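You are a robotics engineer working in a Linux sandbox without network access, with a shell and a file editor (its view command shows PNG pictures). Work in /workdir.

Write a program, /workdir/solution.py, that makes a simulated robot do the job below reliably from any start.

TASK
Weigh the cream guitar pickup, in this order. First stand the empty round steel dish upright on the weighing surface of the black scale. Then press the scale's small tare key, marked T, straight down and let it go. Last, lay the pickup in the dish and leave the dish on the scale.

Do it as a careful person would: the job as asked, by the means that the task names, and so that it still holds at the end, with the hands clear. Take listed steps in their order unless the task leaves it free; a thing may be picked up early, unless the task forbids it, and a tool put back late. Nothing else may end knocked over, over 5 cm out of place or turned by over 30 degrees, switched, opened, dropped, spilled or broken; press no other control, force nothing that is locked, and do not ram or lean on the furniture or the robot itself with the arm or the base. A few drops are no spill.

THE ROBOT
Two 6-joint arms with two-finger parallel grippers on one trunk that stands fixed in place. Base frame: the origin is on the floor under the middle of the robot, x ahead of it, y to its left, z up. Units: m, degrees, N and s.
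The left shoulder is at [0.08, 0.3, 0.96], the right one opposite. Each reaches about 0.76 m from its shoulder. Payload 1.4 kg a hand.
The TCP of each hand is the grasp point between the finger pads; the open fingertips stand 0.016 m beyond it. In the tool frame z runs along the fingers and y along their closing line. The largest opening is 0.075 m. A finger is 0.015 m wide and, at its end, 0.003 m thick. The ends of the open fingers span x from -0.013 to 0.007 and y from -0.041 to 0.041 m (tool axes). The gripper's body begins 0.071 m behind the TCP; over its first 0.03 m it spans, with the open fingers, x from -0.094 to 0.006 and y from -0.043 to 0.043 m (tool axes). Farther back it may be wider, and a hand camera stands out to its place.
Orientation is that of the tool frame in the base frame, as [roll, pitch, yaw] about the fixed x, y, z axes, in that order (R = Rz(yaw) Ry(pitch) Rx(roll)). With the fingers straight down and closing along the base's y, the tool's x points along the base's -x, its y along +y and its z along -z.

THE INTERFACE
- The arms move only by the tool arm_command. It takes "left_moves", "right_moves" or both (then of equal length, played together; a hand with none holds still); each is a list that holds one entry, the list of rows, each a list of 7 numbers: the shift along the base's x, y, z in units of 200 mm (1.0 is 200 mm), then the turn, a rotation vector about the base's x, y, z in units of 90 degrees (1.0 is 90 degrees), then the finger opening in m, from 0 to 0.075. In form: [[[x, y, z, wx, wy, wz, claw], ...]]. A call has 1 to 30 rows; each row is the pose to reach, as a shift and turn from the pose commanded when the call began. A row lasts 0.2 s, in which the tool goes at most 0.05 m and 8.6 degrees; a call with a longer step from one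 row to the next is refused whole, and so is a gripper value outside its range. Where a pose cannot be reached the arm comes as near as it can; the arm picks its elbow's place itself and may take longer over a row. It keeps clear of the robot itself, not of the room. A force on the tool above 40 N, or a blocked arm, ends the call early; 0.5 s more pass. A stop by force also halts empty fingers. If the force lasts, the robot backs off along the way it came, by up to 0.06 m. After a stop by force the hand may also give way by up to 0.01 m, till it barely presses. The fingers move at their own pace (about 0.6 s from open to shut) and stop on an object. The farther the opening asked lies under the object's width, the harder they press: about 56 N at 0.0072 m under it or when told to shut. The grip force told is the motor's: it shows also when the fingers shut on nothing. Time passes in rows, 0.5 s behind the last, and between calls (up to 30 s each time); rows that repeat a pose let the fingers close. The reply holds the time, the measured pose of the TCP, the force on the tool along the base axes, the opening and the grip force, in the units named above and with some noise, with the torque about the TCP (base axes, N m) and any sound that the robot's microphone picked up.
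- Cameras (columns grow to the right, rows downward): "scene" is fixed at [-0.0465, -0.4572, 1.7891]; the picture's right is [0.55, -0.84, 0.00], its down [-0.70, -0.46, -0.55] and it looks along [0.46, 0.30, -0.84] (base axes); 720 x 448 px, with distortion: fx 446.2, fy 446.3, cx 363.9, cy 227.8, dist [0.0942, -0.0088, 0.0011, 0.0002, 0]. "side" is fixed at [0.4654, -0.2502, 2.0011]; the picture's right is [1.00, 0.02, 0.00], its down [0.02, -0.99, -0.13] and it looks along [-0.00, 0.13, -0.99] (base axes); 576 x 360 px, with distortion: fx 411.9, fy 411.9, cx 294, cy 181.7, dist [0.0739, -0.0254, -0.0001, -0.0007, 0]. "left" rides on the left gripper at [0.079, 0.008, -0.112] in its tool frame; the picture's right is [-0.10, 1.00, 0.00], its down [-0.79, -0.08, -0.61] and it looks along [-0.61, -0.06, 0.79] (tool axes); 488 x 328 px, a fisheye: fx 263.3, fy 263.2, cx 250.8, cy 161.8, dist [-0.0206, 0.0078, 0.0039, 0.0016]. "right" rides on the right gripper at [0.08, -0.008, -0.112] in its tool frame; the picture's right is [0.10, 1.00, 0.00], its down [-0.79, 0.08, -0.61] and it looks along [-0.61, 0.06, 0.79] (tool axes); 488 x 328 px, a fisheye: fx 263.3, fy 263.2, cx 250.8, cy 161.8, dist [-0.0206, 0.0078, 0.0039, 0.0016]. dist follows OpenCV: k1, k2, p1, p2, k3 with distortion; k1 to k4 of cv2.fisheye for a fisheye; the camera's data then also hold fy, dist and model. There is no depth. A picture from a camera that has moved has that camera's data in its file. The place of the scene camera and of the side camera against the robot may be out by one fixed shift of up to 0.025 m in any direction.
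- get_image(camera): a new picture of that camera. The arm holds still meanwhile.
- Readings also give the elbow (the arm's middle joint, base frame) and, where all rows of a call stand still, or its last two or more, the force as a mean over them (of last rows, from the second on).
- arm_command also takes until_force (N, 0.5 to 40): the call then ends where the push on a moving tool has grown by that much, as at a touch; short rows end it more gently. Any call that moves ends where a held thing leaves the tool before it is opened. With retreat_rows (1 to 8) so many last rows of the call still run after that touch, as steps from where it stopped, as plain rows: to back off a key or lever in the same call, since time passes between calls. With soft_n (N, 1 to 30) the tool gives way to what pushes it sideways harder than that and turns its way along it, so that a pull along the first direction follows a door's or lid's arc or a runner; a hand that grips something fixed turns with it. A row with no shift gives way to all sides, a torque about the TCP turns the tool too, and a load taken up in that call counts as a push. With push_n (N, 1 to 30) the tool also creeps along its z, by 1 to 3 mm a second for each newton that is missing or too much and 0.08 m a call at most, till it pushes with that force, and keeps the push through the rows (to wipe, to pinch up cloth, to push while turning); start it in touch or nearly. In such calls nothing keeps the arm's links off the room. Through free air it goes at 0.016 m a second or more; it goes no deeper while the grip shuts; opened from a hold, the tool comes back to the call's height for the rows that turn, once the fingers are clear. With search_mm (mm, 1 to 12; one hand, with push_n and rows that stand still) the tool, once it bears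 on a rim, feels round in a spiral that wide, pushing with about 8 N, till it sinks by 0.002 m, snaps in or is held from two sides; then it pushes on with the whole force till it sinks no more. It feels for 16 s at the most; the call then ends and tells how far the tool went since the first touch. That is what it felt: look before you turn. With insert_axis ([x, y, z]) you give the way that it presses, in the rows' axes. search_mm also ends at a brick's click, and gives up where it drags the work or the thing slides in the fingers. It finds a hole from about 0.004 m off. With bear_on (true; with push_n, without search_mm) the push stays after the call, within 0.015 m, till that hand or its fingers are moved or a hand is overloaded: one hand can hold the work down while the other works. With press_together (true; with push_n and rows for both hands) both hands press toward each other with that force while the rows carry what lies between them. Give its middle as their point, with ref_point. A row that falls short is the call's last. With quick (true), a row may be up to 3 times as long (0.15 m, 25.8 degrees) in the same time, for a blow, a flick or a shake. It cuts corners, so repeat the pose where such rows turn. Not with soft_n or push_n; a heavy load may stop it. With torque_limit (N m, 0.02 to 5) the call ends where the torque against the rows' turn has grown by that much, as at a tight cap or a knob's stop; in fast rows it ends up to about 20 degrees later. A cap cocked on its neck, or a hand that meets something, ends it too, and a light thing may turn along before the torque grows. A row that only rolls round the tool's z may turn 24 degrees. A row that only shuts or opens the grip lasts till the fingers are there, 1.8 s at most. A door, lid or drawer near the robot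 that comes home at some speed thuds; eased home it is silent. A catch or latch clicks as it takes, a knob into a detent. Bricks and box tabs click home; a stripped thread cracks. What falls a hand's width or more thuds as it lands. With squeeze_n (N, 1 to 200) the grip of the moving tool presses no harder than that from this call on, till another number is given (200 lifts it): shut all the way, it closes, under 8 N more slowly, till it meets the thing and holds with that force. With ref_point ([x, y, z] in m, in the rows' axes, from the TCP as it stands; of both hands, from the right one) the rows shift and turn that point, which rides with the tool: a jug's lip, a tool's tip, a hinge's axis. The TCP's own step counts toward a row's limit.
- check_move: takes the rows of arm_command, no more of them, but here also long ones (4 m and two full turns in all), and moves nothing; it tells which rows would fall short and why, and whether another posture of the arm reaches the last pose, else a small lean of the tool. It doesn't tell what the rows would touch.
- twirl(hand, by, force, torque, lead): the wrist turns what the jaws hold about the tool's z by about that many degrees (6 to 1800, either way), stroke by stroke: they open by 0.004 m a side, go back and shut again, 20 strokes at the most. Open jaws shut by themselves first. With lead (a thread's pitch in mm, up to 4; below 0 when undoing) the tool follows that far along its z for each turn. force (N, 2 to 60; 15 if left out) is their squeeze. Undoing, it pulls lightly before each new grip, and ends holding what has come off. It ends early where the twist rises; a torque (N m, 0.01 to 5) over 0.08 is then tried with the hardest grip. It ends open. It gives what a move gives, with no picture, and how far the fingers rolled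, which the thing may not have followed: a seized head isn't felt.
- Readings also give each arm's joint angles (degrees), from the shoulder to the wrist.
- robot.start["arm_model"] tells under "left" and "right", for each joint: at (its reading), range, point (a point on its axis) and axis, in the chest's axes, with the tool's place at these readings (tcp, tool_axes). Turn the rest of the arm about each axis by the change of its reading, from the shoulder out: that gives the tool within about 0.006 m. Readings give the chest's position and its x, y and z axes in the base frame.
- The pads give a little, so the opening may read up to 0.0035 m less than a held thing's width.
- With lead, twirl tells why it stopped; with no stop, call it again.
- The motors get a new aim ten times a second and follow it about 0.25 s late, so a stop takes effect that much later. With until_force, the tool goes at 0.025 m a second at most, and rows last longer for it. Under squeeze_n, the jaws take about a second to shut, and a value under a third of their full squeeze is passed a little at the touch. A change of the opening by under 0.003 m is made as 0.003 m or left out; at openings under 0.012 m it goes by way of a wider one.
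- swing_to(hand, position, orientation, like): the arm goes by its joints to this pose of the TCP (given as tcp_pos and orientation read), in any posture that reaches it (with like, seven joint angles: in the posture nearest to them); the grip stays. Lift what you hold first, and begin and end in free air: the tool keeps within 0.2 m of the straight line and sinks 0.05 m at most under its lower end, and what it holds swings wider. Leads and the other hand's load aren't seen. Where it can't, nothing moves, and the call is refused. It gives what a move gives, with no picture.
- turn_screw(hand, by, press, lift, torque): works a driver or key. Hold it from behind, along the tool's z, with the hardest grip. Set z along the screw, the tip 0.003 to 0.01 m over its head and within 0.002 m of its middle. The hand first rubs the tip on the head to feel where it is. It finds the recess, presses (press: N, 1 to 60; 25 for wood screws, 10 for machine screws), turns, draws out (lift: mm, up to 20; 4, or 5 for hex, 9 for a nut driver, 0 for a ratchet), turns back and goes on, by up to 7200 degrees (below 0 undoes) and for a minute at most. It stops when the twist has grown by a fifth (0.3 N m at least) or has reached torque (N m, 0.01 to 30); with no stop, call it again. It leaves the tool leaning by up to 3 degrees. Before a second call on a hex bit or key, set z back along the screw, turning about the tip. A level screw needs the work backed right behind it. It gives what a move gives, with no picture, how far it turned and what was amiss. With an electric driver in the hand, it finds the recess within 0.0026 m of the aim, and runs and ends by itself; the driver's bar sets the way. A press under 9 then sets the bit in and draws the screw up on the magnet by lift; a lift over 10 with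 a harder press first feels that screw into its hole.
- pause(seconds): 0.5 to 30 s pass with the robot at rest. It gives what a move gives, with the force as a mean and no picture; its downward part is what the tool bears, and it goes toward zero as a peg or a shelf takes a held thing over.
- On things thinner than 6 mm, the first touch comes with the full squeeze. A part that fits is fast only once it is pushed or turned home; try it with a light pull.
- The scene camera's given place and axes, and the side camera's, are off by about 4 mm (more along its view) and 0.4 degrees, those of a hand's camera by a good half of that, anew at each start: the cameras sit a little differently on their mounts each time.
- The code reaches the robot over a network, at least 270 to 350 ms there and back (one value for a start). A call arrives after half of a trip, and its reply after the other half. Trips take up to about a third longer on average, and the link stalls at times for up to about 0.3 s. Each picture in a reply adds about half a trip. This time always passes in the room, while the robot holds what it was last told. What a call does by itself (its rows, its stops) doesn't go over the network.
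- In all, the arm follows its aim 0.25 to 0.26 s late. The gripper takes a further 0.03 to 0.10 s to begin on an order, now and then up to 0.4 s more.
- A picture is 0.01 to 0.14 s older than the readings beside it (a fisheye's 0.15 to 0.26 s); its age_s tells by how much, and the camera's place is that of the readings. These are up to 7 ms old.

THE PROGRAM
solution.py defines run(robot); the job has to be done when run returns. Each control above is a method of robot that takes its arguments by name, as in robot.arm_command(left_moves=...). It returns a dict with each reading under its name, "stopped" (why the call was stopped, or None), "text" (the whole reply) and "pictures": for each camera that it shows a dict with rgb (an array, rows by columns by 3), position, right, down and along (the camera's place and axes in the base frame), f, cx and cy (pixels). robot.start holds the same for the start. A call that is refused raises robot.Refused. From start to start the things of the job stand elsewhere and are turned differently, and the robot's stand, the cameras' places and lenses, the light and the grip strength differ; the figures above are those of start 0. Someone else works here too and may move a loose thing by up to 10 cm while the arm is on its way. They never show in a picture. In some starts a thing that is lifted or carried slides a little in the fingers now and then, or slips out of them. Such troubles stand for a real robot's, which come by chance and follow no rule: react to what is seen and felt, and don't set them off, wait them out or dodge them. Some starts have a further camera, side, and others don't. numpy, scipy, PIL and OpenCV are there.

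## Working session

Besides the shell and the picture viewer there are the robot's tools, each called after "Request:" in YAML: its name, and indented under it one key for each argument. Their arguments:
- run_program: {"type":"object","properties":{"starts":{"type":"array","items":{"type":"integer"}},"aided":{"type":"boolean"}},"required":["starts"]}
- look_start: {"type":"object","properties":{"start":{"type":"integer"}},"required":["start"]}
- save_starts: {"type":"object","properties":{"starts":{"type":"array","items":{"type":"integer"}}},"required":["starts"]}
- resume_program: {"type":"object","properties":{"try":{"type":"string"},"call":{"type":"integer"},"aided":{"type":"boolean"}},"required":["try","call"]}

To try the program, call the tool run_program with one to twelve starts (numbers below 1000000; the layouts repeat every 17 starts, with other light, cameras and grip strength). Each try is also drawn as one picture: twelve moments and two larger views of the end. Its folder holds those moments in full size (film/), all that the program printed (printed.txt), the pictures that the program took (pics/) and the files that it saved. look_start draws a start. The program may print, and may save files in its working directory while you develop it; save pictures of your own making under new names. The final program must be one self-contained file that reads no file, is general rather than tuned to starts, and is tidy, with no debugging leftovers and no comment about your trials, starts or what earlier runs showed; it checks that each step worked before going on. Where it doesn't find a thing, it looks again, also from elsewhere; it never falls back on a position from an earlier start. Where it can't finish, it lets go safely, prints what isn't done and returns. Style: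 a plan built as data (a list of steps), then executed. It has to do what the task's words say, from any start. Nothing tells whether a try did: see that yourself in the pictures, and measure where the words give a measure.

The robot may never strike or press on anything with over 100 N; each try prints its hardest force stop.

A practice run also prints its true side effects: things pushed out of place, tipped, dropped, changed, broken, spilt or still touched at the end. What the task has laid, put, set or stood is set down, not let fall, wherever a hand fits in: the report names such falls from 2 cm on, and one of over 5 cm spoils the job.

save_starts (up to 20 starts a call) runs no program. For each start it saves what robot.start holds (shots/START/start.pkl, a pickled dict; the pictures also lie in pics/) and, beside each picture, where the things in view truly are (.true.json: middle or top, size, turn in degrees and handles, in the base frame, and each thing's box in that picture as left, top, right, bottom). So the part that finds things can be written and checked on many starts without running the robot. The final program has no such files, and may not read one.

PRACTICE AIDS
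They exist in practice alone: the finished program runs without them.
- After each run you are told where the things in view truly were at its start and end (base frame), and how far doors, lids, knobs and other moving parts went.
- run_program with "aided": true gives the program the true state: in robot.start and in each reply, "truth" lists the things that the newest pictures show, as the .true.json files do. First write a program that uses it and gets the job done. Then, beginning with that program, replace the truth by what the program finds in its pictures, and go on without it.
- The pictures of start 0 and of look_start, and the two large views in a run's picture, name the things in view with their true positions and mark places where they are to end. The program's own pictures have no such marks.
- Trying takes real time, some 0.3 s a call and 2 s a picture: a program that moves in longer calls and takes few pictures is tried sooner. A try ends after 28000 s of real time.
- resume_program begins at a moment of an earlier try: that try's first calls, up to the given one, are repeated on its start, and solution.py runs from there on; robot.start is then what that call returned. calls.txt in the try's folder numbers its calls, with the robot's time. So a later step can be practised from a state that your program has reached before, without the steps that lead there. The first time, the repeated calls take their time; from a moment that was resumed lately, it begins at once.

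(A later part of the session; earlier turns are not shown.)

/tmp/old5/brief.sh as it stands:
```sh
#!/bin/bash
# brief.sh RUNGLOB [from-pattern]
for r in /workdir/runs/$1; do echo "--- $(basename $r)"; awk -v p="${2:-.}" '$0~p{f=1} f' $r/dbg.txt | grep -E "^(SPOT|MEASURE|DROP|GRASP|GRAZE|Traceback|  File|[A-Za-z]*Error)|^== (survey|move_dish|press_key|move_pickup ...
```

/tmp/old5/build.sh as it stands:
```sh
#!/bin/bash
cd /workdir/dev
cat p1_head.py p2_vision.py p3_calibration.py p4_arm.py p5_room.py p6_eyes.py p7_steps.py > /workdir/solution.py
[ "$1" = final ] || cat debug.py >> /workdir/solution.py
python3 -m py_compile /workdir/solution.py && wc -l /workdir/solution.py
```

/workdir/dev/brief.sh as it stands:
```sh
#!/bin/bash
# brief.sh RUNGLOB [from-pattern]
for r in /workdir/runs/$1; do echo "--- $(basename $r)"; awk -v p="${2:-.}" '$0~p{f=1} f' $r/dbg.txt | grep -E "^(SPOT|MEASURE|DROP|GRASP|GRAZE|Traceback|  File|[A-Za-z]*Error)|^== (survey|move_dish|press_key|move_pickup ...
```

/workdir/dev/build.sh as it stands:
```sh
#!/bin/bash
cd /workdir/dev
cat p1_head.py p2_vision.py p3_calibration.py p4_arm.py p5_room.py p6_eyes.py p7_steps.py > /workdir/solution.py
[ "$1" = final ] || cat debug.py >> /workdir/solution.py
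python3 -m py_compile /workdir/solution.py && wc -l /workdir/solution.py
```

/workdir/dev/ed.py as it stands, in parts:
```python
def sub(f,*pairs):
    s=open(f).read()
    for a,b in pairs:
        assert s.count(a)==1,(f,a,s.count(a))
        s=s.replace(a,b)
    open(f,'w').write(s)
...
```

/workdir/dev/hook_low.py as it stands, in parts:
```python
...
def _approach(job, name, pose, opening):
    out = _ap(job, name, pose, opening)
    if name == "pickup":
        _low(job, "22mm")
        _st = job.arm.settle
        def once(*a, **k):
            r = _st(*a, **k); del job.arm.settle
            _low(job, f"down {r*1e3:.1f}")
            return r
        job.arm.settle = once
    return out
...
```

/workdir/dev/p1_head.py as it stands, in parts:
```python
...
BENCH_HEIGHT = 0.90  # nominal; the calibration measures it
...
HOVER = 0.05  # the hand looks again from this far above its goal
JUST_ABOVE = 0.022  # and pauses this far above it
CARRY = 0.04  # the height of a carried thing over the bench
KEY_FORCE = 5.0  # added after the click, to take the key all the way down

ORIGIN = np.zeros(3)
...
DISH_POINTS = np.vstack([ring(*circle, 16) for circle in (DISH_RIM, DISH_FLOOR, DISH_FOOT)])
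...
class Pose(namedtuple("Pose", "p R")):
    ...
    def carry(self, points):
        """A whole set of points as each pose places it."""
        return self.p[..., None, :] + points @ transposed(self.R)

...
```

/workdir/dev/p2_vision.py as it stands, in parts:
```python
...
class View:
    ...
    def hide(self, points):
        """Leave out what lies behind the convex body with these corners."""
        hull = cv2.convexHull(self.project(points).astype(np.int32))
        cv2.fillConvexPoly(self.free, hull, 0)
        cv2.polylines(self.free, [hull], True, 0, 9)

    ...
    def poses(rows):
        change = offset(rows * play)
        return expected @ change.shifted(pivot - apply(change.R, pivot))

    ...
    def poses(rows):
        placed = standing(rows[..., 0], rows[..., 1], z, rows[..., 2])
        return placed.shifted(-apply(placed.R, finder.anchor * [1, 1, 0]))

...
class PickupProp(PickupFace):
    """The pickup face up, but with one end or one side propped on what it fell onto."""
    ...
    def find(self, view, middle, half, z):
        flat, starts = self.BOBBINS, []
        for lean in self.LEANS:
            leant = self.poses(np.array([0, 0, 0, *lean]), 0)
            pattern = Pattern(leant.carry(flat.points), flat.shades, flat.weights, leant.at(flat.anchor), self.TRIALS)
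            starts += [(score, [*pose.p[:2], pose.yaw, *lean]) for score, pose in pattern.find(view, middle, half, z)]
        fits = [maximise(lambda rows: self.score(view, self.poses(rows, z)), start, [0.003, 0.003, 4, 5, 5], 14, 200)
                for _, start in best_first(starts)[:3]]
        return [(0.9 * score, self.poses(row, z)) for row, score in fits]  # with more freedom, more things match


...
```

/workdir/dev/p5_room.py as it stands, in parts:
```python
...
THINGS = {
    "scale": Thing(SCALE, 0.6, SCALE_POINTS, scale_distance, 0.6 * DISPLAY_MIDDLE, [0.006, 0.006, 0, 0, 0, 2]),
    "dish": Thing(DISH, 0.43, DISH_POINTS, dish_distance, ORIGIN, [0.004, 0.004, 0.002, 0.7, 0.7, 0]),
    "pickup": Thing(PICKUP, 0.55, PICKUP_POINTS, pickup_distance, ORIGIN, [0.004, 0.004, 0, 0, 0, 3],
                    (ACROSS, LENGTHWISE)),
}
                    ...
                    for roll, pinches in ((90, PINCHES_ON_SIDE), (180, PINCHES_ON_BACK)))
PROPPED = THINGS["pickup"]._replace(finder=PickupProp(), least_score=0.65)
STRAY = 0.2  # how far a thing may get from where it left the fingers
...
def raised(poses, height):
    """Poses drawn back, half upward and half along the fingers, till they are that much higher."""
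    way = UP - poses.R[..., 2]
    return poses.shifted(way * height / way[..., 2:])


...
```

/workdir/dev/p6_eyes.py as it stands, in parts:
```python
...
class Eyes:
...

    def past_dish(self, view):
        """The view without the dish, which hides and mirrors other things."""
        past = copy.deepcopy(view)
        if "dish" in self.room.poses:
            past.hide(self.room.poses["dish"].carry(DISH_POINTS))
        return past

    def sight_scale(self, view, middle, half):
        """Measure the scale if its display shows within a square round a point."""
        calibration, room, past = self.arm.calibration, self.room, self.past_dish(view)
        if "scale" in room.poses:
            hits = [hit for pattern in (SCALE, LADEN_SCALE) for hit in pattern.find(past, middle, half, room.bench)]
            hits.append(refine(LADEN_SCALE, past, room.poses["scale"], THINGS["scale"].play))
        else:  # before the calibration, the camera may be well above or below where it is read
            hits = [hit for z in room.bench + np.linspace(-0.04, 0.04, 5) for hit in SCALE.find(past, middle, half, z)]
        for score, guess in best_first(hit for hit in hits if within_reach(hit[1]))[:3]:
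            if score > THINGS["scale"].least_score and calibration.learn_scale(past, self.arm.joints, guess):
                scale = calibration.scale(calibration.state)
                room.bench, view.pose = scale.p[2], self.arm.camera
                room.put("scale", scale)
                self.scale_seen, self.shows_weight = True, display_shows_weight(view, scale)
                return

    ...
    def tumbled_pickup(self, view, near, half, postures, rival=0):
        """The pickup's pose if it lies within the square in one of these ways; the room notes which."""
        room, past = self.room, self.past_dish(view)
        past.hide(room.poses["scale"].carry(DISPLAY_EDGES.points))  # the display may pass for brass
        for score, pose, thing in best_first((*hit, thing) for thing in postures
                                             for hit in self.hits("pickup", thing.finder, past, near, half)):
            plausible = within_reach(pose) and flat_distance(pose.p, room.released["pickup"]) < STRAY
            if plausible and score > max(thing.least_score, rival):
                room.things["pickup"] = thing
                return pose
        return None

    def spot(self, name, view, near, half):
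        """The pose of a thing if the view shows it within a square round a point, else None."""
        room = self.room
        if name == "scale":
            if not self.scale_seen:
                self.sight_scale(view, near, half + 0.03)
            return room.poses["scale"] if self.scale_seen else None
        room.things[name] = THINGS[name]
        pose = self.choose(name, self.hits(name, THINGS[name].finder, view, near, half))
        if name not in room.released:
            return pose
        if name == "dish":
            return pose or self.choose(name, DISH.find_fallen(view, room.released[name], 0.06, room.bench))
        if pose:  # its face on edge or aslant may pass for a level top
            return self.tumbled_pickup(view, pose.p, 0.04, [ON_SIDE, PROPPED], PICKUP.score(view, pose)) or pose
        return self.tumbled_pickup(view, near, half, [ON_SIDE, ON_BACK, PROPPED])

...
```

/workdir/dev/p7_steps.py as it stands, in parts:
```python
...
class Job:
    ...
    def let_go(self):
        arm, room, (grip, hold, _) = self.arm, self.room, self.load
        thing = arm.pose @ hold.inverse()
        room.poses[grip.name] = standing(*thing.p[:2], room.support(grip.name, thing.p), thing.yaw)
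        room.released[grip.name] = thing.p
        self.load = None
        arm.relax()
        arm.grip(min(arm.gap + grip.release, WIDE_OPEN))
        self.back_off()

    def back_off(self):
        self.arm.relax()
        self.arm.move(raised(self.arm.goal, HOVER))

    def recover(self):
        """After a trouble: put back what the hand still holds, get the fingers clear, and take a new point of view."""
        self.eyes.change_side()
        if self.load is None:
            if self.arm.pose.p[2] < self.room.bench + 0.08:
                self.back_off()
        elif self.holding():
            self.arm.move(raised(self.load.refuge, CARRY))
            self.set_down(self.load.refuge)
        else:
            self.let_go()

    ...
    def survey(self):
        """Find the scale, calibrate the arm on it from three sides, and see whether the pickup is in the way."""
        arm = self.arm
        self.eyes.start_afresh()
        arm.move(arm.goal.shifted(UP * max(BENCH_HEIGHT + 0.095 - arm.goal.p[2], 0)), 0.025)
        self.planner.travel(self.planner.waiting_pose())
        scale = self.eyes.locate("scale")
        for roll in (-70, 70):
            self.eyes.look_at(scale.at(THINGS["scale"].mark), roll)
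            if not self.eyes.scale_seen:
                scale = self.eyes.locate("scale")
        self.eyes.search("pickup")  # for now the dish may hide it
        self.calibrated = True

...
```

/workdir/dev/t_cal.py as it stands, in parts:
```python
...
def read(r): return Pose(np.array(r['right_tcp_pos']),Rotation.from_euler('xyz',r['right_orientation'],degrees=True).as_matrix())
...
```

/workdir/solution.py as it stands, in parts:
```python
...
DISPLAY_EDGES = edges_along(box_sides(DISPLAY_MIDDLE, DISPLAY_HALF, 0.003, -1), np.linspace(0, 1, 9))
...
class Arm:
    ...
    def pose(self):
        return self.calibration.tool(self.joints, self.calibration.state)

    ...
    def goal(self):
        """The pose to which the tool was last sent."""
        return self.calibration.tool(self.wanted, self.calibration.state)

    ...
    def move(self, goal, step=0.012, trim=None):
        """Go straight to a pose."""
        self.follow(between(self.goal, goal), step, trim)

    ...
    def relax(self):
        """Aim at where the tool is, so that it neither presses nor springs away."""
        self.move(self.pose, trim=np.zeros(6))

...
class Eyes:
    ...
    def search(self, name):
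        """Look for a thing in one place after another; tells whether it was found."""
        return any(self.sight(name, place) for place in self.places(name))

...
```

View /workdir/runs/035_start189/film/06_187s.png

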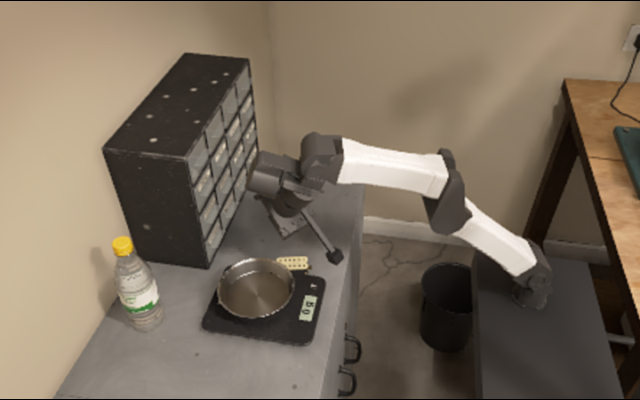

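```bash
cd /workdir/dev; python3 - <<'EOF'
from ed import sub
sub('p2_vision.py',('[(0.9 * score, self.poses(row, z))','[(0.95 * score, self.poses(row, z))'))
sub('p5_room.py',('PickupProp(), least_score=0.65)','PickupProp(), least_score=0.68)'))
sub('p1_head.py',('''CARRY = 0.04  # the height of a carried thing over the bench
''','''CARRY = 0.04  # the height of a carried thing over the bench
CLEAR = 0.10  # the height over the bench at which the fingers are clear of the things
'''))
sub('p6_eyes.py',
('''    def past_dish(self, view):
        """The view without the dish, which hides and mirrors other things."""
        past = copy.deepcopy(view)
        if "dish" in self.room.poses:
            past.hide(self.room.poses["dish"].carry(DISH_POINTS))
        return past
''','''    def without(self, view, name, points):
        """The view without a thing or a part of it, which might hide others, mirror them or pass for them."""
        rest = copy.deepcopy(view)
        if name in self.room.poses:
            rest.hide(self.room.poses[name].carry(points))
        return rest
'''),
('''        calibration, room, past = self.arm.calibration, self.room, self.past_dish(view)
''','''        calibration, room, past = self.arm.calibration, self.room, self.without(view, "dish", DISH_POINTS)
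'''),
('''        room, past = self.room, self.past_dish(view)
        past.hide(room.poses["scale"].carry(DISPLAY_EDGES.points))  # the display may pass for brass
''','''        room, past = self.room, self.without(view, "dish", DISH_POINTS)
'''),
('''        room.things[name] = THINGS[name]
''','''        if name == "pickup":
            view = self.without(view, "scale", DISPLAY_EDGES.points)
        room.things[name] = THINGS[name]
'''))
sub('p7_steps.py',
('''    def back_off(self):
        self.arm.relax()
        self.arm.move(raised(self.arm.goal, HOVER))
''','''    def back_off(self):
        arm = self.arm
        arm.relax()
        arm.move(raised(arm.goal, np.clip(self.room.bench + CLEAR - arm.goal.p[2], 0, HOVER)))
'''),
('''            if self.arm.pose.p[2] < self.room.bench + 0.08:
                self.back_off()
''','''            self.back_off()
'''),
('max(BENCH_HEIGHT + 0.095 - arm.goal.p[2], 0)','max(BENCH_HEIGHT + CLEAR - arm.goal.p[2], 0)'))
EOF
grep -n "past_dish" *.py | grep -v "^t_"; awk 'length>120' p*.py; ./build.sh; cat hook_slip.py >> ../solution.py; echo '_N, _RANGE = 2, (0.05, 0.125)' >> ../solution.py; python3 -m py_compile ../solution.py; for r in /workdir/runs/033_*; do grep -A4 "== let_go" $r/dbg.txt | grep -E "^  #" | sed -n '3p;4p;7p;8p' | cut -c1-75; done | head -20
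```

```text
e2.py:33:cut('p6_eyes.py','    def sight_scale','        hits = [hit for pattern','''    def past_dish(self, view):
e2.py:42:        calibration, room, past = self.arm.calibration, self.room, self.past_dish(view)
e2.py:61:        view = self.past_dish(view)
e3.py:48:                                             self.hits("pickup", thing.finder, self.past_dish(view), near, half)):
e4.py:7:        past = self.past_dish(view)
1633 /workdir/solution.py
  #35 t94 n1 g[544.1 -38.7 957.5] e[ 0. -0.  0.] a0.0 F[3.7 1.7 1.3] gap 27
  #36 t97 n6 g[ 527.2  -34.2 1007.5] e[-0.7 -1.6  1. ] a0.2 F[-1.3 -1.7 -2.
  #90 t212 n1 g[590.2  12.9 962.9] e[1.3 2.2 7.2] a1.3 F[-4.2 -0.8 -2.5] ga
  #91 t215 n6 g[ 571.5    1.  1012.9] e[3.9 3.  8.4] a1.4 F[-0.4 -0.4 -2.6]
  #40 t104 n1 g[550.3  16.3 967.4] e[ 0.  -0.2 -0. ] a0.0 F[2.4 1.5 1.4] ga
  #41 t107 n6 g[ 542.4   -2.2 1017.4] e[-0.5  0.1 -6.3] a0.5 F[ 0.1  1.7 -2
  #93 t207 n1 g[620.   21.7 964.7] e[-0.5  0.5 -0.2] a0.1 F[4.2 1.9 1.7] ga
  #94 t210 n6 g[ 599.     9.9 1014.7] e[-0.8 -1.3 -2.3] a0.3 F[3.1 2.2 0.4]
  #34 t92 n1 g[511.3 -54.2 959. ] e[-0.3  0.5  0.1] a0.0 F[-0.5  0.1 -0.9] 
  #35 t94 n5 g[ 498.2  -47.8 1009.1] e[-1.2 -0.6  0.4] a0.2 F[-5.5 -4.6 -3.
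  #71 t169 n1 g[570.3 -16.3 961.7] e[ 0.1 -0.4 -0.1] a0.0 F[ 0.3 -0.2  0.2]
  #72 t172 n6 g[ 553.8  -25.2 1011.7] e[ 0.3 -0.7 -4.9] a0.6 F[ 1.6  0.1 -1
  #32 t95 n1 g[548.6 -37.7 955.6] e[-0.   0.1  0.1] a0.0 F[2.1 1.6 0.9] gap
  #33 t98 n6 g[ 529.6  -31.  1005.6] e[0.8 0.7 0.5] a0.2 F[ 0.8  0.3 -1.6] 
  #85 t213 n1 g[585.2  14.7 952.6] e[-0.1  0.2 -0.1] a0.0 F[ 1.  -0.1 -0.9]
  #86 t216 n6 g[ 567.6    4.4 1002.6] e[ 0.9  0.4 -5.6] a0.6 F[-0.1 -0.4 -3
  #34 t93 n1 g[549.3 -26.6 954.6] e[-0.1  0.4 -0.2] a0.0 F[2.3 2.8 1.4] gap
  #35 t96 n6 g[ 530.1  -22.2 1004.7] e[-0.8  0.3 -4.7] a0.8 F[ 0.7 -0.3 -2.
  #85 t194 n1 g[579.3  35.2 955.6] e[0.1 0.1 0.1] a0.0 F[-5.2 -2.9 -2.2] ga
  #86 t197 n6 g[ 560.7   23.4 1005.6] e[ 0.9 -0.  -4. ] a0.6 F[ 2.3  0.6 -1
```

```bash
cd /workdir/dev; sed -i 's/^CLEAR = 0.10 /CLEAR = 0.11 /' p1_head.py; grep -n "^CLEAR" p1_head.py; ./build.sh; cat hook_slip.py >> ../solution.py; echo '_N, _RANGE = 2, (0.05, 0.125)' >> ../solution.py; python3 -m py_compile ../solution.py
```

```text
64:CLEAR = 0.11  # the height over the bench at which the fingers are clear of the things
1633 /workdir/solution.py
```

Request:
run_program:
  starts: [193,194,195,196,197,198]
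  aided: true

```text
start 193: the program ran to its end; ended at 419 s after 146 calls; force stops 0; side effects: none; picture: runs/036_start193/film.png
truly, at the start (base frame, m): steel parts dish middle [0.628, -0.339, 0.921], turned -91.0 degrees; bench scale pan top [0.608, 0.014, 0.918], turned -90.0 degrees; bench scale tare button middle [0.504, -0.041, 0.919], slid to -0.0 (shut 0.0, open 0.002); cream humbucker pickup middle [0.692, -0.163, 0.909], turned -100.0 degrees; parts dish top [0.628, -0.339, 0.914], turned -91.0 degrees; bench scale middle [0.59, 0.014, 0.909], turned -90.0 degrees; bottom left parts cabinet drawer middle [0.813, -0.264, 0.929], slid to 0.0 (shut 0.0, open 0.125); bottom second parts cabinet drawer middle [0.813, -0.361, 0.929], slid to 0.0 (shut 0.0, open 0.125); third left parts cabinet drawer middle [0.813, -0.264, 1.002], slid to 0.0 (shut 0.0, open 0.125); third second parts cabinet drawer middle [0.813, -0.361, 1.002], slid to 0.0 (shut 0.0, open 0.125); right cupboard door middle [0.457, -0.425, 0.47], turned to 0.0 degrees (shut 0.0, open 105.0); tremolo spring middle [0.8, -0.482, 0.916], turned -171.0 degrees; tremolo spring middle [0.812, -0.458, 0.916], turned -180.0 degrees; spare bridge post middle [0.8, -0.459, 0.995], turned -171.0 degrees; bottom third parts cabinet drawer middle [0.813, -0.458, 0.929], slid to 0.0 (shut 0.0, open 0.125); spare bridge post middle [0.812, -0.435, 0.995], turned 180.0 degrees
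truly, at the end (base frame, m): steel parts dish middle [0.611, 0.016, 0.939], turned -46.0 degrees; bench scale pan top [0.608, 0.014, 0.918], turned -90.0 degrees; bench scale tare button middle [0.504, -0.041, 0.919], slid to -0.0 (shut 0.0, open 0.002); cream humbucker pickup middle [0.624, 0.021, 0.941], turned 31.0 degrees; parts dish top [0.611, 0.016, 0.932], turned -46.0 degrees; bench scale middle [0.59, 0.014, 0.909], turned -90.0 degrees; amber control knob middle [0.795, -0.362, 0.993], turned -180.0 degrees; third second parts cabinet drawer middle [0.813, -0.361, 1.002], slid to 0.0 (shut 0.0, open 0.125); second second parts cabinet drawer middle [0.813, -0.361, 1.075], slid to 0.0 (shut 0.0, open 0.125); third left parts cabinet drawer middle [0.813, -0.264, 1.002], slid to 0.0 (shut 0.0, open 0.125); bottom second parts cabinet drawer middle [0.813, -0.361, 0.929], slid to 0.0 (shut 0.0, open 0.125); third third parts cabinet drawer middle [0.813, -0.458, 1.002], slid to 0.0 (shut 0.0, open 0.125); second left parts cabinet drawer middle [0.813, -0.264, 1.075], slid to 0.0 (shut 0.0, open 0.125); second third parts cabinet drawer middle [0.813, -0.458, 1.075], slid to 0.0 (shut 0.0, open 0.125); top second parts cabinet drawer middle [0.813, -0.361, 1.148], slid to 0.0 (shut 0.0, open 0.125); bottom left parts cabinet drawer middle [0.813, -0.264, 0.929], slid to 0.0 (shut 0.0, open 0.125)
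truly, parts that move: bench scale tare button slides from 0 (shut) to 2 (open) mm: -0 at the start, -0 to 2 on the way, -0 at the end; bottom left parts cabinet drawer slides from 0 (shut) to 125 (open) mm: 0 at the start, 0 to 0 on the way, 0 at the end; bottom second parts cabinet drawer slides from 0 (shut) to 125 (open) mm: 0 at the start, 0 to 0 on the way, 0 at the end; third left parts cabinet drawer slides from 0 (shut) to 125 (open) mm: 0 at the start, 0 to 0 on the way, 0 at the end; third second parts cabinet drawer slides from 0 (shut) to 125 (open) mm: 0 at the start, 0 to 0 on the way, 0 at the end; right cupboard door turns from 0 (shut) to 105 (open) degrees: 0 at the start, 0 to 0 on the way, 0 at the end; bottom third parts cabinet drawer slides from 0 (shut) to 125 (open) mm: 0 at the start, 0 to 0 on the way, 0 at the end; second left parts cabinet drawer slides from 0 (shut) to 125 (open) mm: 0 at the start, 0 to 0 on the way, 0 at the end
Trying to lay the pickup in the dish: dropped.
Trying to lay the pickup in the dish: dropped.
Done: the pickup lies in the dish on the tared scale.

start 194: the program ran to its end; ended at 471 s after 142 calls; force stops 0; side effects: none; picture: runs/036_start194/film.png
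truly, at the start (base frame, m): steel parts dish middle [0.524, -0.393, 0.921], turned -161.0 degrees; bench scale pan top [0.608, -0.061, 0.918], turned -90.0 degrees; bench scale tare button middle [0.504, -0.116, 0.919], slid to -0.0 (shut 0.0, open 0.002); cream humbucker pickup middle [0.571, -0.197, 0.909], turned -154.0 degrees; parts dish top [0.524, -0.393, 0.914], turned -161.0 degrees; bench scale middle [0.59, -0.061, 0.909], turned -90.0 degrees
truly, at the end (base frame, m): steel parts dish middle [0.614, -0.056, 0.939], turned -105.0 degrees; bench scale pan top [0.608, -0.061, 0.918], turned -90.0 degrees; bench scale tare button middle [0.504, -0.116, 0.919], slid to -0.0 (shut 0.0, open 0.002); cream humbucker pickup middle [0.611, -0.055, 0.941], turned 115.0 degrees; parts dish top [0.614, -0.056, 0.932], turned -105.0 degrees; bench scale middle [0.59, -0.061, 0.909], turned -90.0 degrees; amber control knob middle [0.795, -0.362, 0.993], turned -180.0 degrees; potentiometer middle [0.794, -0.362, 1.073], turned 180.0 degrees; potentiometer middle [0.794, -0.265, 1.073], turned 180.0 degrees; third second parts cabinet drawer middle [0.813, -0.361, 1.002], slid to 0.0 (shut 0.0, open 0.125); second second parts cabinet drawer middle [0.813, -0.361, 1.075], slid to 0.0 (shut 0.0, open 0.125); third left parts cabinet drawer middle [0.813, -0.264, 1.002], slid to 0.0 (shut 0.0, open 0.125); bottom second parts cabinet drawer middle [0.813, -0.361, 0.929], slid to 0.0 (shut 0.0, open 0.125); second left parts cabinet drawer middle [0.813, -0.264, 1.075], slid to 0.0 (shut 0.0, open 0.125); third third parts cabinet drawer middle [0.813, -0.458, 1.002], slid to 0.0 (shut 0.0, open 0.125); second third parts cabinet drawer middle [0.813, -0.458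, 1.075], slid to 0.0 (shut 0.0, open 0.125)
truly, parts that move: bench scale tare button slides from 0 (shut) to 2 (open) mm: -0 at the start, -0 to 2 on the way, -0 at the end; third second parts cabinet drawer slides from 0 (shut) to 125 (open) mm: 0 at the start, 0 to 0 on the way, 0 at the end; second second parts cabinet drawer slides from 0 (shut) to 125 (open) mm: 0 at the start, 0 to 0 on the way, 0 at the end; third left parts cabinet drawer slides from 0 (shut) to 125 (open) mm: 0 at the start, 0 to 0 on the way, 0 at the end; second left parts cabinet drawer slides from 0 (shut) to 125 (open) mm: 0 at the start, 0 to 0 on the way, 0 at the end; bottom second parts cabinet drawer slides from 0 (shut) to 125 (open) mm: 0 at the start, 0 to 0 on the way, 0 at the end; third third parts cabinet drawer slides from 0 (shut) to 125 (open) mm: 0 at the start, 0 to 0 on the way, 0 at the end; bottom left parts cabinet drawer slides from 0 (shut) to 125 (open) mm: 0 at the start, 0 to 0 on the way, 0 at the end
Trying to lay the pickup in the dish: dropped.
Trying to lay the pickup in the dish: dropped.
Trying to lay the pickup in the dish: the fingers do not hold the pickup.
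Done: the pickup lies in the dish on the tared scale.

start 195: the program ran to its end; ended at 283 s after 120 calls; force stops 0; side effects: none; picture: runs/036_start195/film.png
truly, at the start (base frame, m): steel parts dish middle [0.654, -0.394, 0.921], turned -20.0 degrees; bench scale pan top [0.603, -0.07, 0.918], turned -90.0 degrees; bench scale tare button middle [0.499, -0.125, 0.919], slid to -0.0 (shut 0.0, open 0.002); cream humbucker pickup middle [0.64, -0.206, 0.909], turned -145.0 degrees; parts dish top [0.654, -0.394, 0.914], turned -20.0 degrees; bench scale middle [0.585, -0.07, 0.909], turned -90.0 degrees
truly, at the end (base frame, m): steel parts dish middle [0.605, -0.066, 0.939], turned 13.0 degrees; bench scale pan top [0.603, -0.07, 0.918], turned -90.0 degrees; bench scale tare button middle [0.499, -0.125, 0.919], slid to -0.0 (shut 0.0, open 0.002); cream humbucker pickup middle [0.602, -0.066, 0.941], turned -156.0 degrees; parts dish top [0.605, -0.066, 0.932], turned 13.0 degrees; bench scale middle [0.585, -0.07, 0.909], turned -90.0 degrees
truly, parts that move: bench scale tare button slides from 0 (shut) to 2 (open) mm: -0 at the start, -0 to 2 on the way, -0 at the end; third left parts cabinet drawer slides from 0 (shut) to 125 (open) mm: 0 at the start, 0 to 0 on the way, 0 at the end; bottom left parts cabinet drawer slides from 0 (shut) to 125 (open) mm: 0 at the start, 0 to 0 on the way, 0 at the end; second left parts cabinet drawer slides from 0 (shut) to 125 (open) mm: 0 at the start, 0 to 0 on the way, 0 at the end; top left parts cabinet drawer slides from 0 (shut) to 125 (open) mm: 0 at the start, 0 to 0 on the way, 0 at the end; third second parts cabinet drawer slides from 0 (shut) to 125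 (open) mm: 0 at the start, 0 to 0 on the way, 0 at the end; second second parts cabinet drawer slides from 0 (shut) to 125 (open) mm: 0 at the start, 0 to 0 on the way, 0 at the end; bottom second parts cabinet drawer slides from 0 (shut) to 125 (open) mm: 0 at the start, 0 to 0 on the way, 0 at the end
Trying to lay the pickup in the dish: dropped.
Trying to lay the pickup in the dish: dropped.
Done: the pickup lies in the dish on the tared scale.

start 196: the program ran to its end; ended at 280 s after 111 calls; force stops 0; side effects: none; picture: runs/036_start196/film.png
truly, at the start (base frame, m): steel parts dish middle [0.523, -0.419, 0.921], turned -44.0 degrees; bench scale pan top [0.608, -0.073, 0.918], turned -90.0 degrees; bench scale tare button middle [0.504, -0.128, 0.919], slid to -0.0 (shut 0.0, open 0.002); cream humbucker pickup middle [0.514, -0.241, 0.909], turned -161.0 degrees; parts dish top [0.523, -0.419, 0.914], turned -44.0 degrees; bench scale middle [0.59, -0.073, 0.909], turned -90.0 degrees
truly, at the end (base frame, m): steel parts dish middle [0.61, -0.071, 0.939], turned -1.0 degrees; bench scale pan top [0.608, -0.073, 0.918], turned -90.0 degrees; bench scale tare button middle [0.504, -0.128, 0.919], slid to -0.0 (shut 0.0, open 0.002); cream humbucker pickup middle [0.62, -0.066, 0.941], turned -157.0 degrees; parts dish top [0.61, -0.071, 0.932], turned -1.0 degrees; bench scale middle [0.59, -0.073, 0.909], turned -90.0 degrees; amber control knob middle [0.795, -0.362, 0.993], turned -180.0 degrees; black control knob middle [0.794, -0.265, 0.993], turned -180.0 degrees; neck screw middle [0.778, -0.268, 0.915], turned -171.0 degrees; third second parts cabinet drawer middle [0.813, -0.361, 1.002], slid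 to 0.0 (shut 0.0, open 0.125); second second parts cabinet drawer middle [0.813, -0.361, 1.075], slid to 0.0 (shut 0.0, open 0.125); third left parts cabinet drawer middle [0.813, -0.264, 1.002], slid to 0.0 (shut 0.0, open 0.125); bottom second parts cabinet drawer middle [0.813, -0.361, 0.929], slid to 0.0 (shut 0.0, open 0.125); second left parts cabinet drawer middle [0.813, -0.264, 1.075], slid to 0.0 (shut 0.0, open 0.125); third third parts cabinet drawer middle [0.813, -0.458, 1.002], slid to 0.0 (shut 0.0, open 0.125); second third parts cabinet drawer middle [0.813, -0.458, 1.075], slid to 0.0 (shut 0.0, open 0.125)
truly, parts that move: bench scale tare button slides from 0 (shut) to 2 (open) mm: -0 at the start, -0 to 2 on the way, -0 at the end; third second parts cabinet drawer slides from 0 (shut) to 125 (open) mm: 0 at the start, 0 to 0 on the way, 0 at the end; second second parts cabinet drawer slides from 0 (shut) to 125 (open) mm: 0 at the start, 0 to 0 on the way, 0 at the end; third left parts cabinet drawer slides from 0 (shut) to 125 (open) mm: 0 at the start, 0 to 0 on the way, 0 at the end; second left parts cabinet drawer slides from 0 (shut) to 125 (open) mm: 0 at the start, 0 to 0 on the way, 0 at the end; bottom second parts cabinet drawer slides from 0 (shut) to 125 (open) mm: 0 at the start, 0 to 0 on the way, 0 at the end; bottom left parts cabinet drawer slides from 0 (shut) to 125 (open) mm: 0 at the start, 0 to 0 on the way, 0 at the end; top left parts cabinet drawer slides from 0 (shut) to 125 (open) mm: 0 at the start, 0 to 0 on the way, 0 at the end
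Trying to lay the pickup in the dish: dropped.
Trying to lay the pickup in the dish: the move ended early: stopped in row 5 (right hand): the held thing left the tool; the commanded pose is now the measured one.
Done: the pickup lies in the dish on the tared scale.

start 197: the program ran to its end; ended at 370 s after 116 calls; force stops 0; side effects: none; picture: runs/036_start197/film.png
truly, at the start (base frame, m): steel parts dish middle [0.568, -0.487, 0.921], turned 156.0 degrees; bench scale pan top [0.608, -0.116, 0.918], turned -90.0 degrees; bench scale tare button middle [0.504, -0.171, 0.919], slid to -0.0 (shut 0.0, open 0.002); cream humbucker pickup middle [0.535, -0.326, 0.909], turned 26.0 degrees; parts dish top [0.568, -0.487, 0.914], turned 156.0 degrees
truly, at the end (base frame, m): steel parts dish middle [0.609, -0.115, 0.939], turned -160.0 degrees; bench scale pan top [0.608, -0.116, 0.918], turned -90.0 degrees; bench scale tare button middle [0.504, -0.171, 0.919], slid to -0.0 (shut 0.0, open 0.002); cream humbucker pickup middle [0.62, -0.113, 0.941], turned -161.0 degrees; parts dish top [0.609, -0.115, 0.932], turned -160.0 degrees; bench scale middle [0.59, -0.116, 0.909], turned -90.0 degrees; amber control knob middle [0.795, -0.362, 0.993], turned -180.0 degrees; potentiometer middle [0.794, -0.362, 1.073], turned 180.0 degrees; potentiometer middle [0.794, -0.265, 1.073], turned 180.0 degrees; black control knob middle [0.794, -0.265, 0.993], turned -180.0 degrees; third second parts cabinet drawer middle [0.813, -0.361, 1.002], slid to 0.0 (shut 0.0, open 0.125); second second parts cabinet drawer middle [0.813, -0.361, 1.075], slid to 0.0 (shut 0.0, open 0.125); third left parts cabinet drawer middle [0.813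, -0.264, 1.002], slid to 0.0 (shut 0.0, open 0.125); second left parts cabinet drawer middle [0.813, -0.264, 1.075], slid to 0.0 (shut 0.0, open 0.125); bottom second parts cabinet drawer middle [0.813, -0.361, 0.929], slid to 0.0 (shut 0.0, open 0.125); third third parts cabinet drawer middle [0.813, -0.458, 1.002], slid to 0.0 (shut 0.0, open 0.125)
truly, parts that move: bench scale tare button slides from 0 (shut) to 2 (open) mm: -0 at the start, -0 to 2 on the way, -0 at the end; third second parts cabinet drawer slides from 0 (shut) to 125 (open) mm: 0 at the start, 0 to 0 on the way, 0 at the end; second second parts cabinet drawer slides from 0 (shut) to 125 (open) mm: 0 at the start, 0 to 0 on the way, 0 at the end; third left parts cabinet drawer slides from 0 (shut) to 125 (open) mm: 0 at the start, 0 to 0 on the way, 0 at the end; second left parts cabinet drawer slides from 0 (shut) to 125 (open) mm: 0 at the start, 0 to 0 on the way, 0 at the end; bottom second parts cabinet drawer slides from 0 (shut) to 125 (open) mm: 0 at the start, 0 to 0 on the way, 0 at the end; third third parts cabinet drawer slides from 0 (shut) to 125 (open) mm: 0 at the start, 0 to 0 on the way, 0 at the end; bottom left parts cabinet drawer slides from 0 (shut) to 125 (open) mm: 0 at the start, 0 to 0 on the way, 0 at the end
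Trying to lay the pickup in the dish: dropped.
Trying to lay the pickup in the dish: dropped.
Done: the pickup lies in the dish on the tared scale.

start 198: the program ran to its end; ended at 1290 s after 216 calls; force stops 0; side effects: cream pickup on the floor; picture: runs/036_start198/film.png
truly, at the start (base frame, m): steel parts dish middle [0.553, -0.414, 0.921], turned 30.0 degrees; bench scale pan top [0.608, 0.014, 0.918], turned -90.0 degrees; bench scale tare button middle [0.504, -0.041, 0.919], slid to -0.0 (shut 0.0, open 0.002); cream humbucker pickup middle [0.573, -0.165, 0.909], turned -174.0 degrees; parts dish top [0.553, -0.414, 0.914], turned 30.0 degrees; bench scale middle [0.59, 0.014, 0.909], turned -90.0 degrees
truly, at the end (base frame, m): steel parts dish middle [0.611, 0.015, 0.939], turned 96.0 degrees; bench scale pan top [0.608, 0.014, 0.918], turned -90.0 degrees; bench scale tare button middle [0.504, -0.041, 0.919], slid to -0.0 (shut 0.0, open 0.002); cream humbucker pickup middle [-0.015, -0.665, 0.009], turned -169.0 degrees; parts dish top [0.611, 0.015, 0.932], turned 96.0 degrees; bench scale middle [0.59, 0.014, 0.909], turned -90.0 degrees; amber control knob middle [0.795, -0.362, 0.993], turned -180.0 degrees; third second parts cabinet drawer middle [0.813, -0.361, 1.002], slid to 0.0 (shut 0.0, open 0.125); second second parts cabinet drawer middle [0.813, -0.361, 1.075], slid to 0.0 (shut 0.0, open 0.125); third left parts cabinet drawer middle [0.813, -0.264, 1.002], slid to 0.0 (shut 0.0, open 0.125); second left parts cabinet drawer middle [0.813, -0.264, 1.075], slid to 0.0 (shut 0.0, open 0.125); bottom second parts cabinet drawer middle [0.813, -0.361, 0.929], slid to 0.0 (shut 0.0, open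 0.125); third third parts cabinet drawer middle [0.813, -0.458, 1.002], slid to 0.0 (shut 0.0, open 0.125); second third parts cabinet drawer middle [0.813, -0.458, 1.075], slid to 0.0 (shut 0.0, open 0.125); top second parts cabinet drawer middle [0.813, -0.361, 1.148], slid to 0.0 (shut 0.0, open 0.125); bottom left parts cabinet drawer middle [0.813, -0.264, 0.929], slid to 0.0 (shut 0.0, open 0.125)
truly, parts that move: bench scale tare button slides from 0 (shut) to 2 (open) mm: -0 at the start, -0 to 2 on the way, -0 at the end; third second parts cabinet drawer slides from 0 (shut) to 125 (open) mm: 0 at the start, 0 to 0 on the way, 0 at the end; second second parts cabinet drawer slides from 0 (shut) to 125 (open) mm: 0 at the start, 0 to 0 on the way, 0 at the end; third left parts cabinet drawer slides from 0 (shut) to 125 (open) mm: 0 at the start, 0 to 0 on the way, 0 at the end; second left parts cabinet drawer slides from 0 (shut) to 125 (open) mm: 0 at the start, 0 to 0 on the way, 0 at the end; bottom second parts cabinet drawer slides from 0 (shut) to 125 (open) mm: 0 at the start, 0 to 0 on the way, 0 at the end; third third parts cabinet drawer slides from 0 (shut) to 125 (open) mm: 0 at the start, 0 to 0 on the way, 0 at the end; bottom left parts cabinet drawer slides from 0 (shut) to 125 (open) mm: 0 at the start, 0 to 0 on the way, 0 at the end
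Trying to lay the pickup in the dish: dropped.
Trying to lay the pickup in the dish: the move ended early: stopped in row 7 (right hand): the held thing left the tool; the commanded pose is now the measured one.
Trying to lay the pickup in the dish: dropped.
Trying to lay the pickup in the dish: the pickup is nowhere to be seen.
Trying to lay the pickup in the dish: the pickup is nowhere to be seen.
Trying to lay the pickup in the dish: the pickup is nowhere to be seen.
Trying to lay the pickup in the dish: the pickup is nowhere to be seen.
Trying to lay the pickup in the dish: the pickup is nowhere to be seen.
Not done: lay the pickup in the dish
```

```bash
cd /workdir/dev; ./brief.sh "036_*198*" "== move_pickup" | uniq -c | cut -c5-140 | head -24; ./brief.sh "036_*194*" "== move_pickup" | uniq -c | cut -c5-140 | head -24; ./brief.sh "036_*196*" "== move_pickup" | uniq -c | cut -c5-140 | head -24
```

```text
  1 --- 036_start198
  1 SPOT pickup [ 582.2 -165.7  902.4] 5.5 score 0.89  ERR [ 0.3 -1.9  0. ] true tilt 0
  1 GRASP cost 1.9 opening=0.058
  1 MEASURE #58 pickup score 0.82 [ 584.5 -162.7  902.4] tilt 0.0 ERR [2.6 1.  0. ] true tilt 0
  1 DROP at [ 584.  -104.8  980.9] from the dish's middle 122 over the bench 78
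  1 DROP gap 0.0
  1 == move_pickup TROUBLE dropped
  1 SPOT pickup [ 580.4 -105.   902.4] 14.4 score 0.91  ERR [-1.7  0.7  0. ] true tilt 0
  1 GRASP cost 1.9 opening=0.058
  1 MEASURE #74 pickup score 0.80 [ 581.  -108.7  902.4] tilt 0.0 ERR [-0.4 -2.3  0.4] true tilt 0
  1 == move_pickup TROUBLE the move ended early: stopped in row 7 (right hand): the held thing left the tool; the commanded pose is no
  1 SPOT pickup [ 568.9 -113.4  902. ] 13.4 score 0.93  ERR [-0.5 -2.   0. ] true tilt 0
  1 GRASP cost 1.9 opening=0.058
  1 MEASURE #86 pickup score 0.85 [ 571.7 -111.1  902. ] tilt 0.0 ERR [ 2.7  0.2 -0.9] true tilt 0
  1 DROP at [ 561.9  -57.1 1039.3] from the dish's middle 91 over the bench 136
  1 DROP gap 0.0
  1 == move_pickup TROUBLE dropped
  9 SPOT pickup None
  1 == move_pickup TROUBLE the pickup is nowhere to be seen
  9 SPOT pickup None
  1 == move_pickup TROUBLE the pickup is nowhere to be seen
  9 SPOT pickup None
  1 == move_pickup TROUBLE the pickup is nowhere to be seen
  9 SPOT pickup None
  1 --- 036_start194
  1 SPOT pickup [ 576.1 -195.6  902.8] 25.6 score 0.89  ERR [ 0.6 -1.4  0. ] true tilt 0
  1 GRASP cost 1.3 opening=0.058
  1 MEASURE #54 pickup score 0.80 [ 576.4 -195.1  902.8] tilt 0.0 ERR [ 1.8 -0.3 -0.8] true tilt 0
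  1 DROP at [ 572.8 -159.4  998.6] from the dish's middle 113 over the bench 95
  1 DROP gap 0.0
  1 == move_pickup TROUBLE dropped
  1 SPOT pickup [ 573.4 -181.7  903.6] 172.0 score 0.85  ERR [-0.2  0.1  0. ] true tilt 0
  1 GRASP cost 1.9 opening=0.058
  1 MEASURE #70 pickup score 0.83 [ 574.2 -183.8  903.6] tilt 0.0 ERR [ 0.9 -0.5 -0. ] true tilt 0
  1 DROP at [ 582.  -107.7 1008.4] from the dish's middle 63 over the bench 105
  1 DROP gap 0.0
  1 == move_pickup TROUBLE dropped
  1 SPOT pickup [ 555.7 -206.8  903.6] -104.3 score 0.89 BACK ERR [-0.4 -2.6  0. ] true tilt 180
  1 SPOT pickup [ 555.9 -205.   903.6] -103.3 score 0.91 BACK ERR [-0.3 -0.8  0. ] true tilt 180
  1 GRASP cost 2.5 opening=0.075
  1 MEASURE #89 pickup score 0.86 [ 555.5 -203.5  903.6] tilt 0.0 ERR [-0.7  0.7  0. ] true tilt 180
  1 GRAZE score 0.82 shift in camera axes [-1.6  0.2 -2.7]
  1 GRAZE score 0.83 shift in camera axes [ 1.7 -0.1  1.4]
  1 == move_pickup TROUBLE the fingers do not hold the pickup
  1 SPOT pickup [ 575.6 -238.   903.9] 95.7 score 0.90 BACK ERR [ 0.5 -2.7  0. ] true tilt 180
  1 GRASP cost 2.5 opening=0.075
  1 MEASURE #111 pickup score 0.89 [ 575.  -236.5  903.9] tilt 0.0 ERR [-0.2 -1.2  0. ] true tilt 180
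  1 GRAZE score 0.85 shift in camera axes [ 0.1 -0.7  0.8]
  1 --- 036_start196
  1 SPOT pickup [ 518.6 -240.4  902.6] 19.4 score 0.86  ERR [-0.2 -1.7  0. ] true tilt 0
  1 GRASP cost 1.3 opening=0.058
  1 MEASURE #60 pickup score 0.56 [ 518.8 -239.5  902.6] tilt 0.0 ERR [ 0.7 -0.6 -0.4] true tilt 0
  1 DROP at [ 562.  -163.6  993.2] from the dish's middle 108 over the bench 90
  1 DROP gap 0.0
  1 == move_pickup TROUBLE dropped
  1 SPOT pickup [ 557.4 -193.2  903. ] 157.9 score 0.79  ERR [0.1 0.9 0. ] true tilt 0
  1 GRASP cost 2.4 opening=0.058
  1 MEASURE #76 pickup score 0.86 [ 558.8 -194.9  903. ] tilt 0.0 ERR [ 1.9 -0.7 -0.4] true tilt 0
  1 DROP at [ 546.4 -174.1  964. ] from the dish's middle 125 over the bench 61
  1 == move_pickup TROUBLE the move ended early: stopped in row 5 (right hand): the held thing left the tool; the commanded pose is no
  1 SPOT pickup [ 525.5 -196.5  903.7] 24.8 score 0.96  ERR [-0.4 -1.3  0. ] true tilt 0
  1 GRASP cost 1.3 opening=0.058
  1 MEASURE #90 pickup score 0.75 [ 525.5 -195.3  903.7] tilt 0.0 ERR [-0.2  0.  -0.2] true tilt 0
  1 MEASURE #98 dish score 0.62 [617.3 -68.5 918.9] tilt 0.8 ERR [ 3.4  0.7 -3. ] true tilt 0
  1 SPOT dish [612.6 -69.4 921.9] 0.0 score 0.50  ERR [-1.4  0.1  0. ] true tilt 0
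  1 SPOT pickup [627.6 -66.4 935.9] 21.9 score 0.89  ERR [ 3.6 -1.8  0. ] true tilt 0
```

```bash
cd /workdir/dev; ./build.sh final; python3 - <<'EOF'
import ast,re,collections
src=open('/workdir/solution.py').read(); t=ast.parse(src)
words=collections.Counter(re.findall(r'[A-Za-z_]\w*',re.sub(r'#.*','',src)))
defs=[]
for n in ast.walk(t):
    if isinstance(n,(ast.FunctionDef,ast.ClassDef)): defs.append(n.name)
    elif isinstance(n,ast.Name) and isinstance(n.ctx,ast.Store): defs.append(n.id)
    elif isinstance(n,ast.Attribute) and isinstance(n.ctx,ast.Store): defs.append(n.attr)
    elif isinstance(n,ast.arg): defs.append(n.arg)
print('once:',sorted({d for d in defs if words[d]<2}))
for f in ast.walk(t):
    if isinstance(f,ast.FunctionDef):
        st={n.id for n in ast.walk(f) if isinstance(n,ast.Name) and isinstance(n.ctx,ast.Store)}|{a.arg for a in f.args.args}
        ld={n.id for n in ast.walk(f) if isinstance(n,ast.Name) and isinstance(n.ctx,ast.Load)}
        if st-ld-{'_','self'}: print(f.name,st-ld-{'_','self'})
print([l for l in src.split('\n') if re.search(r'truth|debug|open\(|pickle|TODO|start \d|earlier|trial run',l)])
print(max(map(len,src.split('\n'))))
EOF
```

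```text
1537 /workdir/solution.py
once: ['__matmul__']
['            if all(flat_distance(place, earlier) > 0.06 for earlier in places):']
120
```

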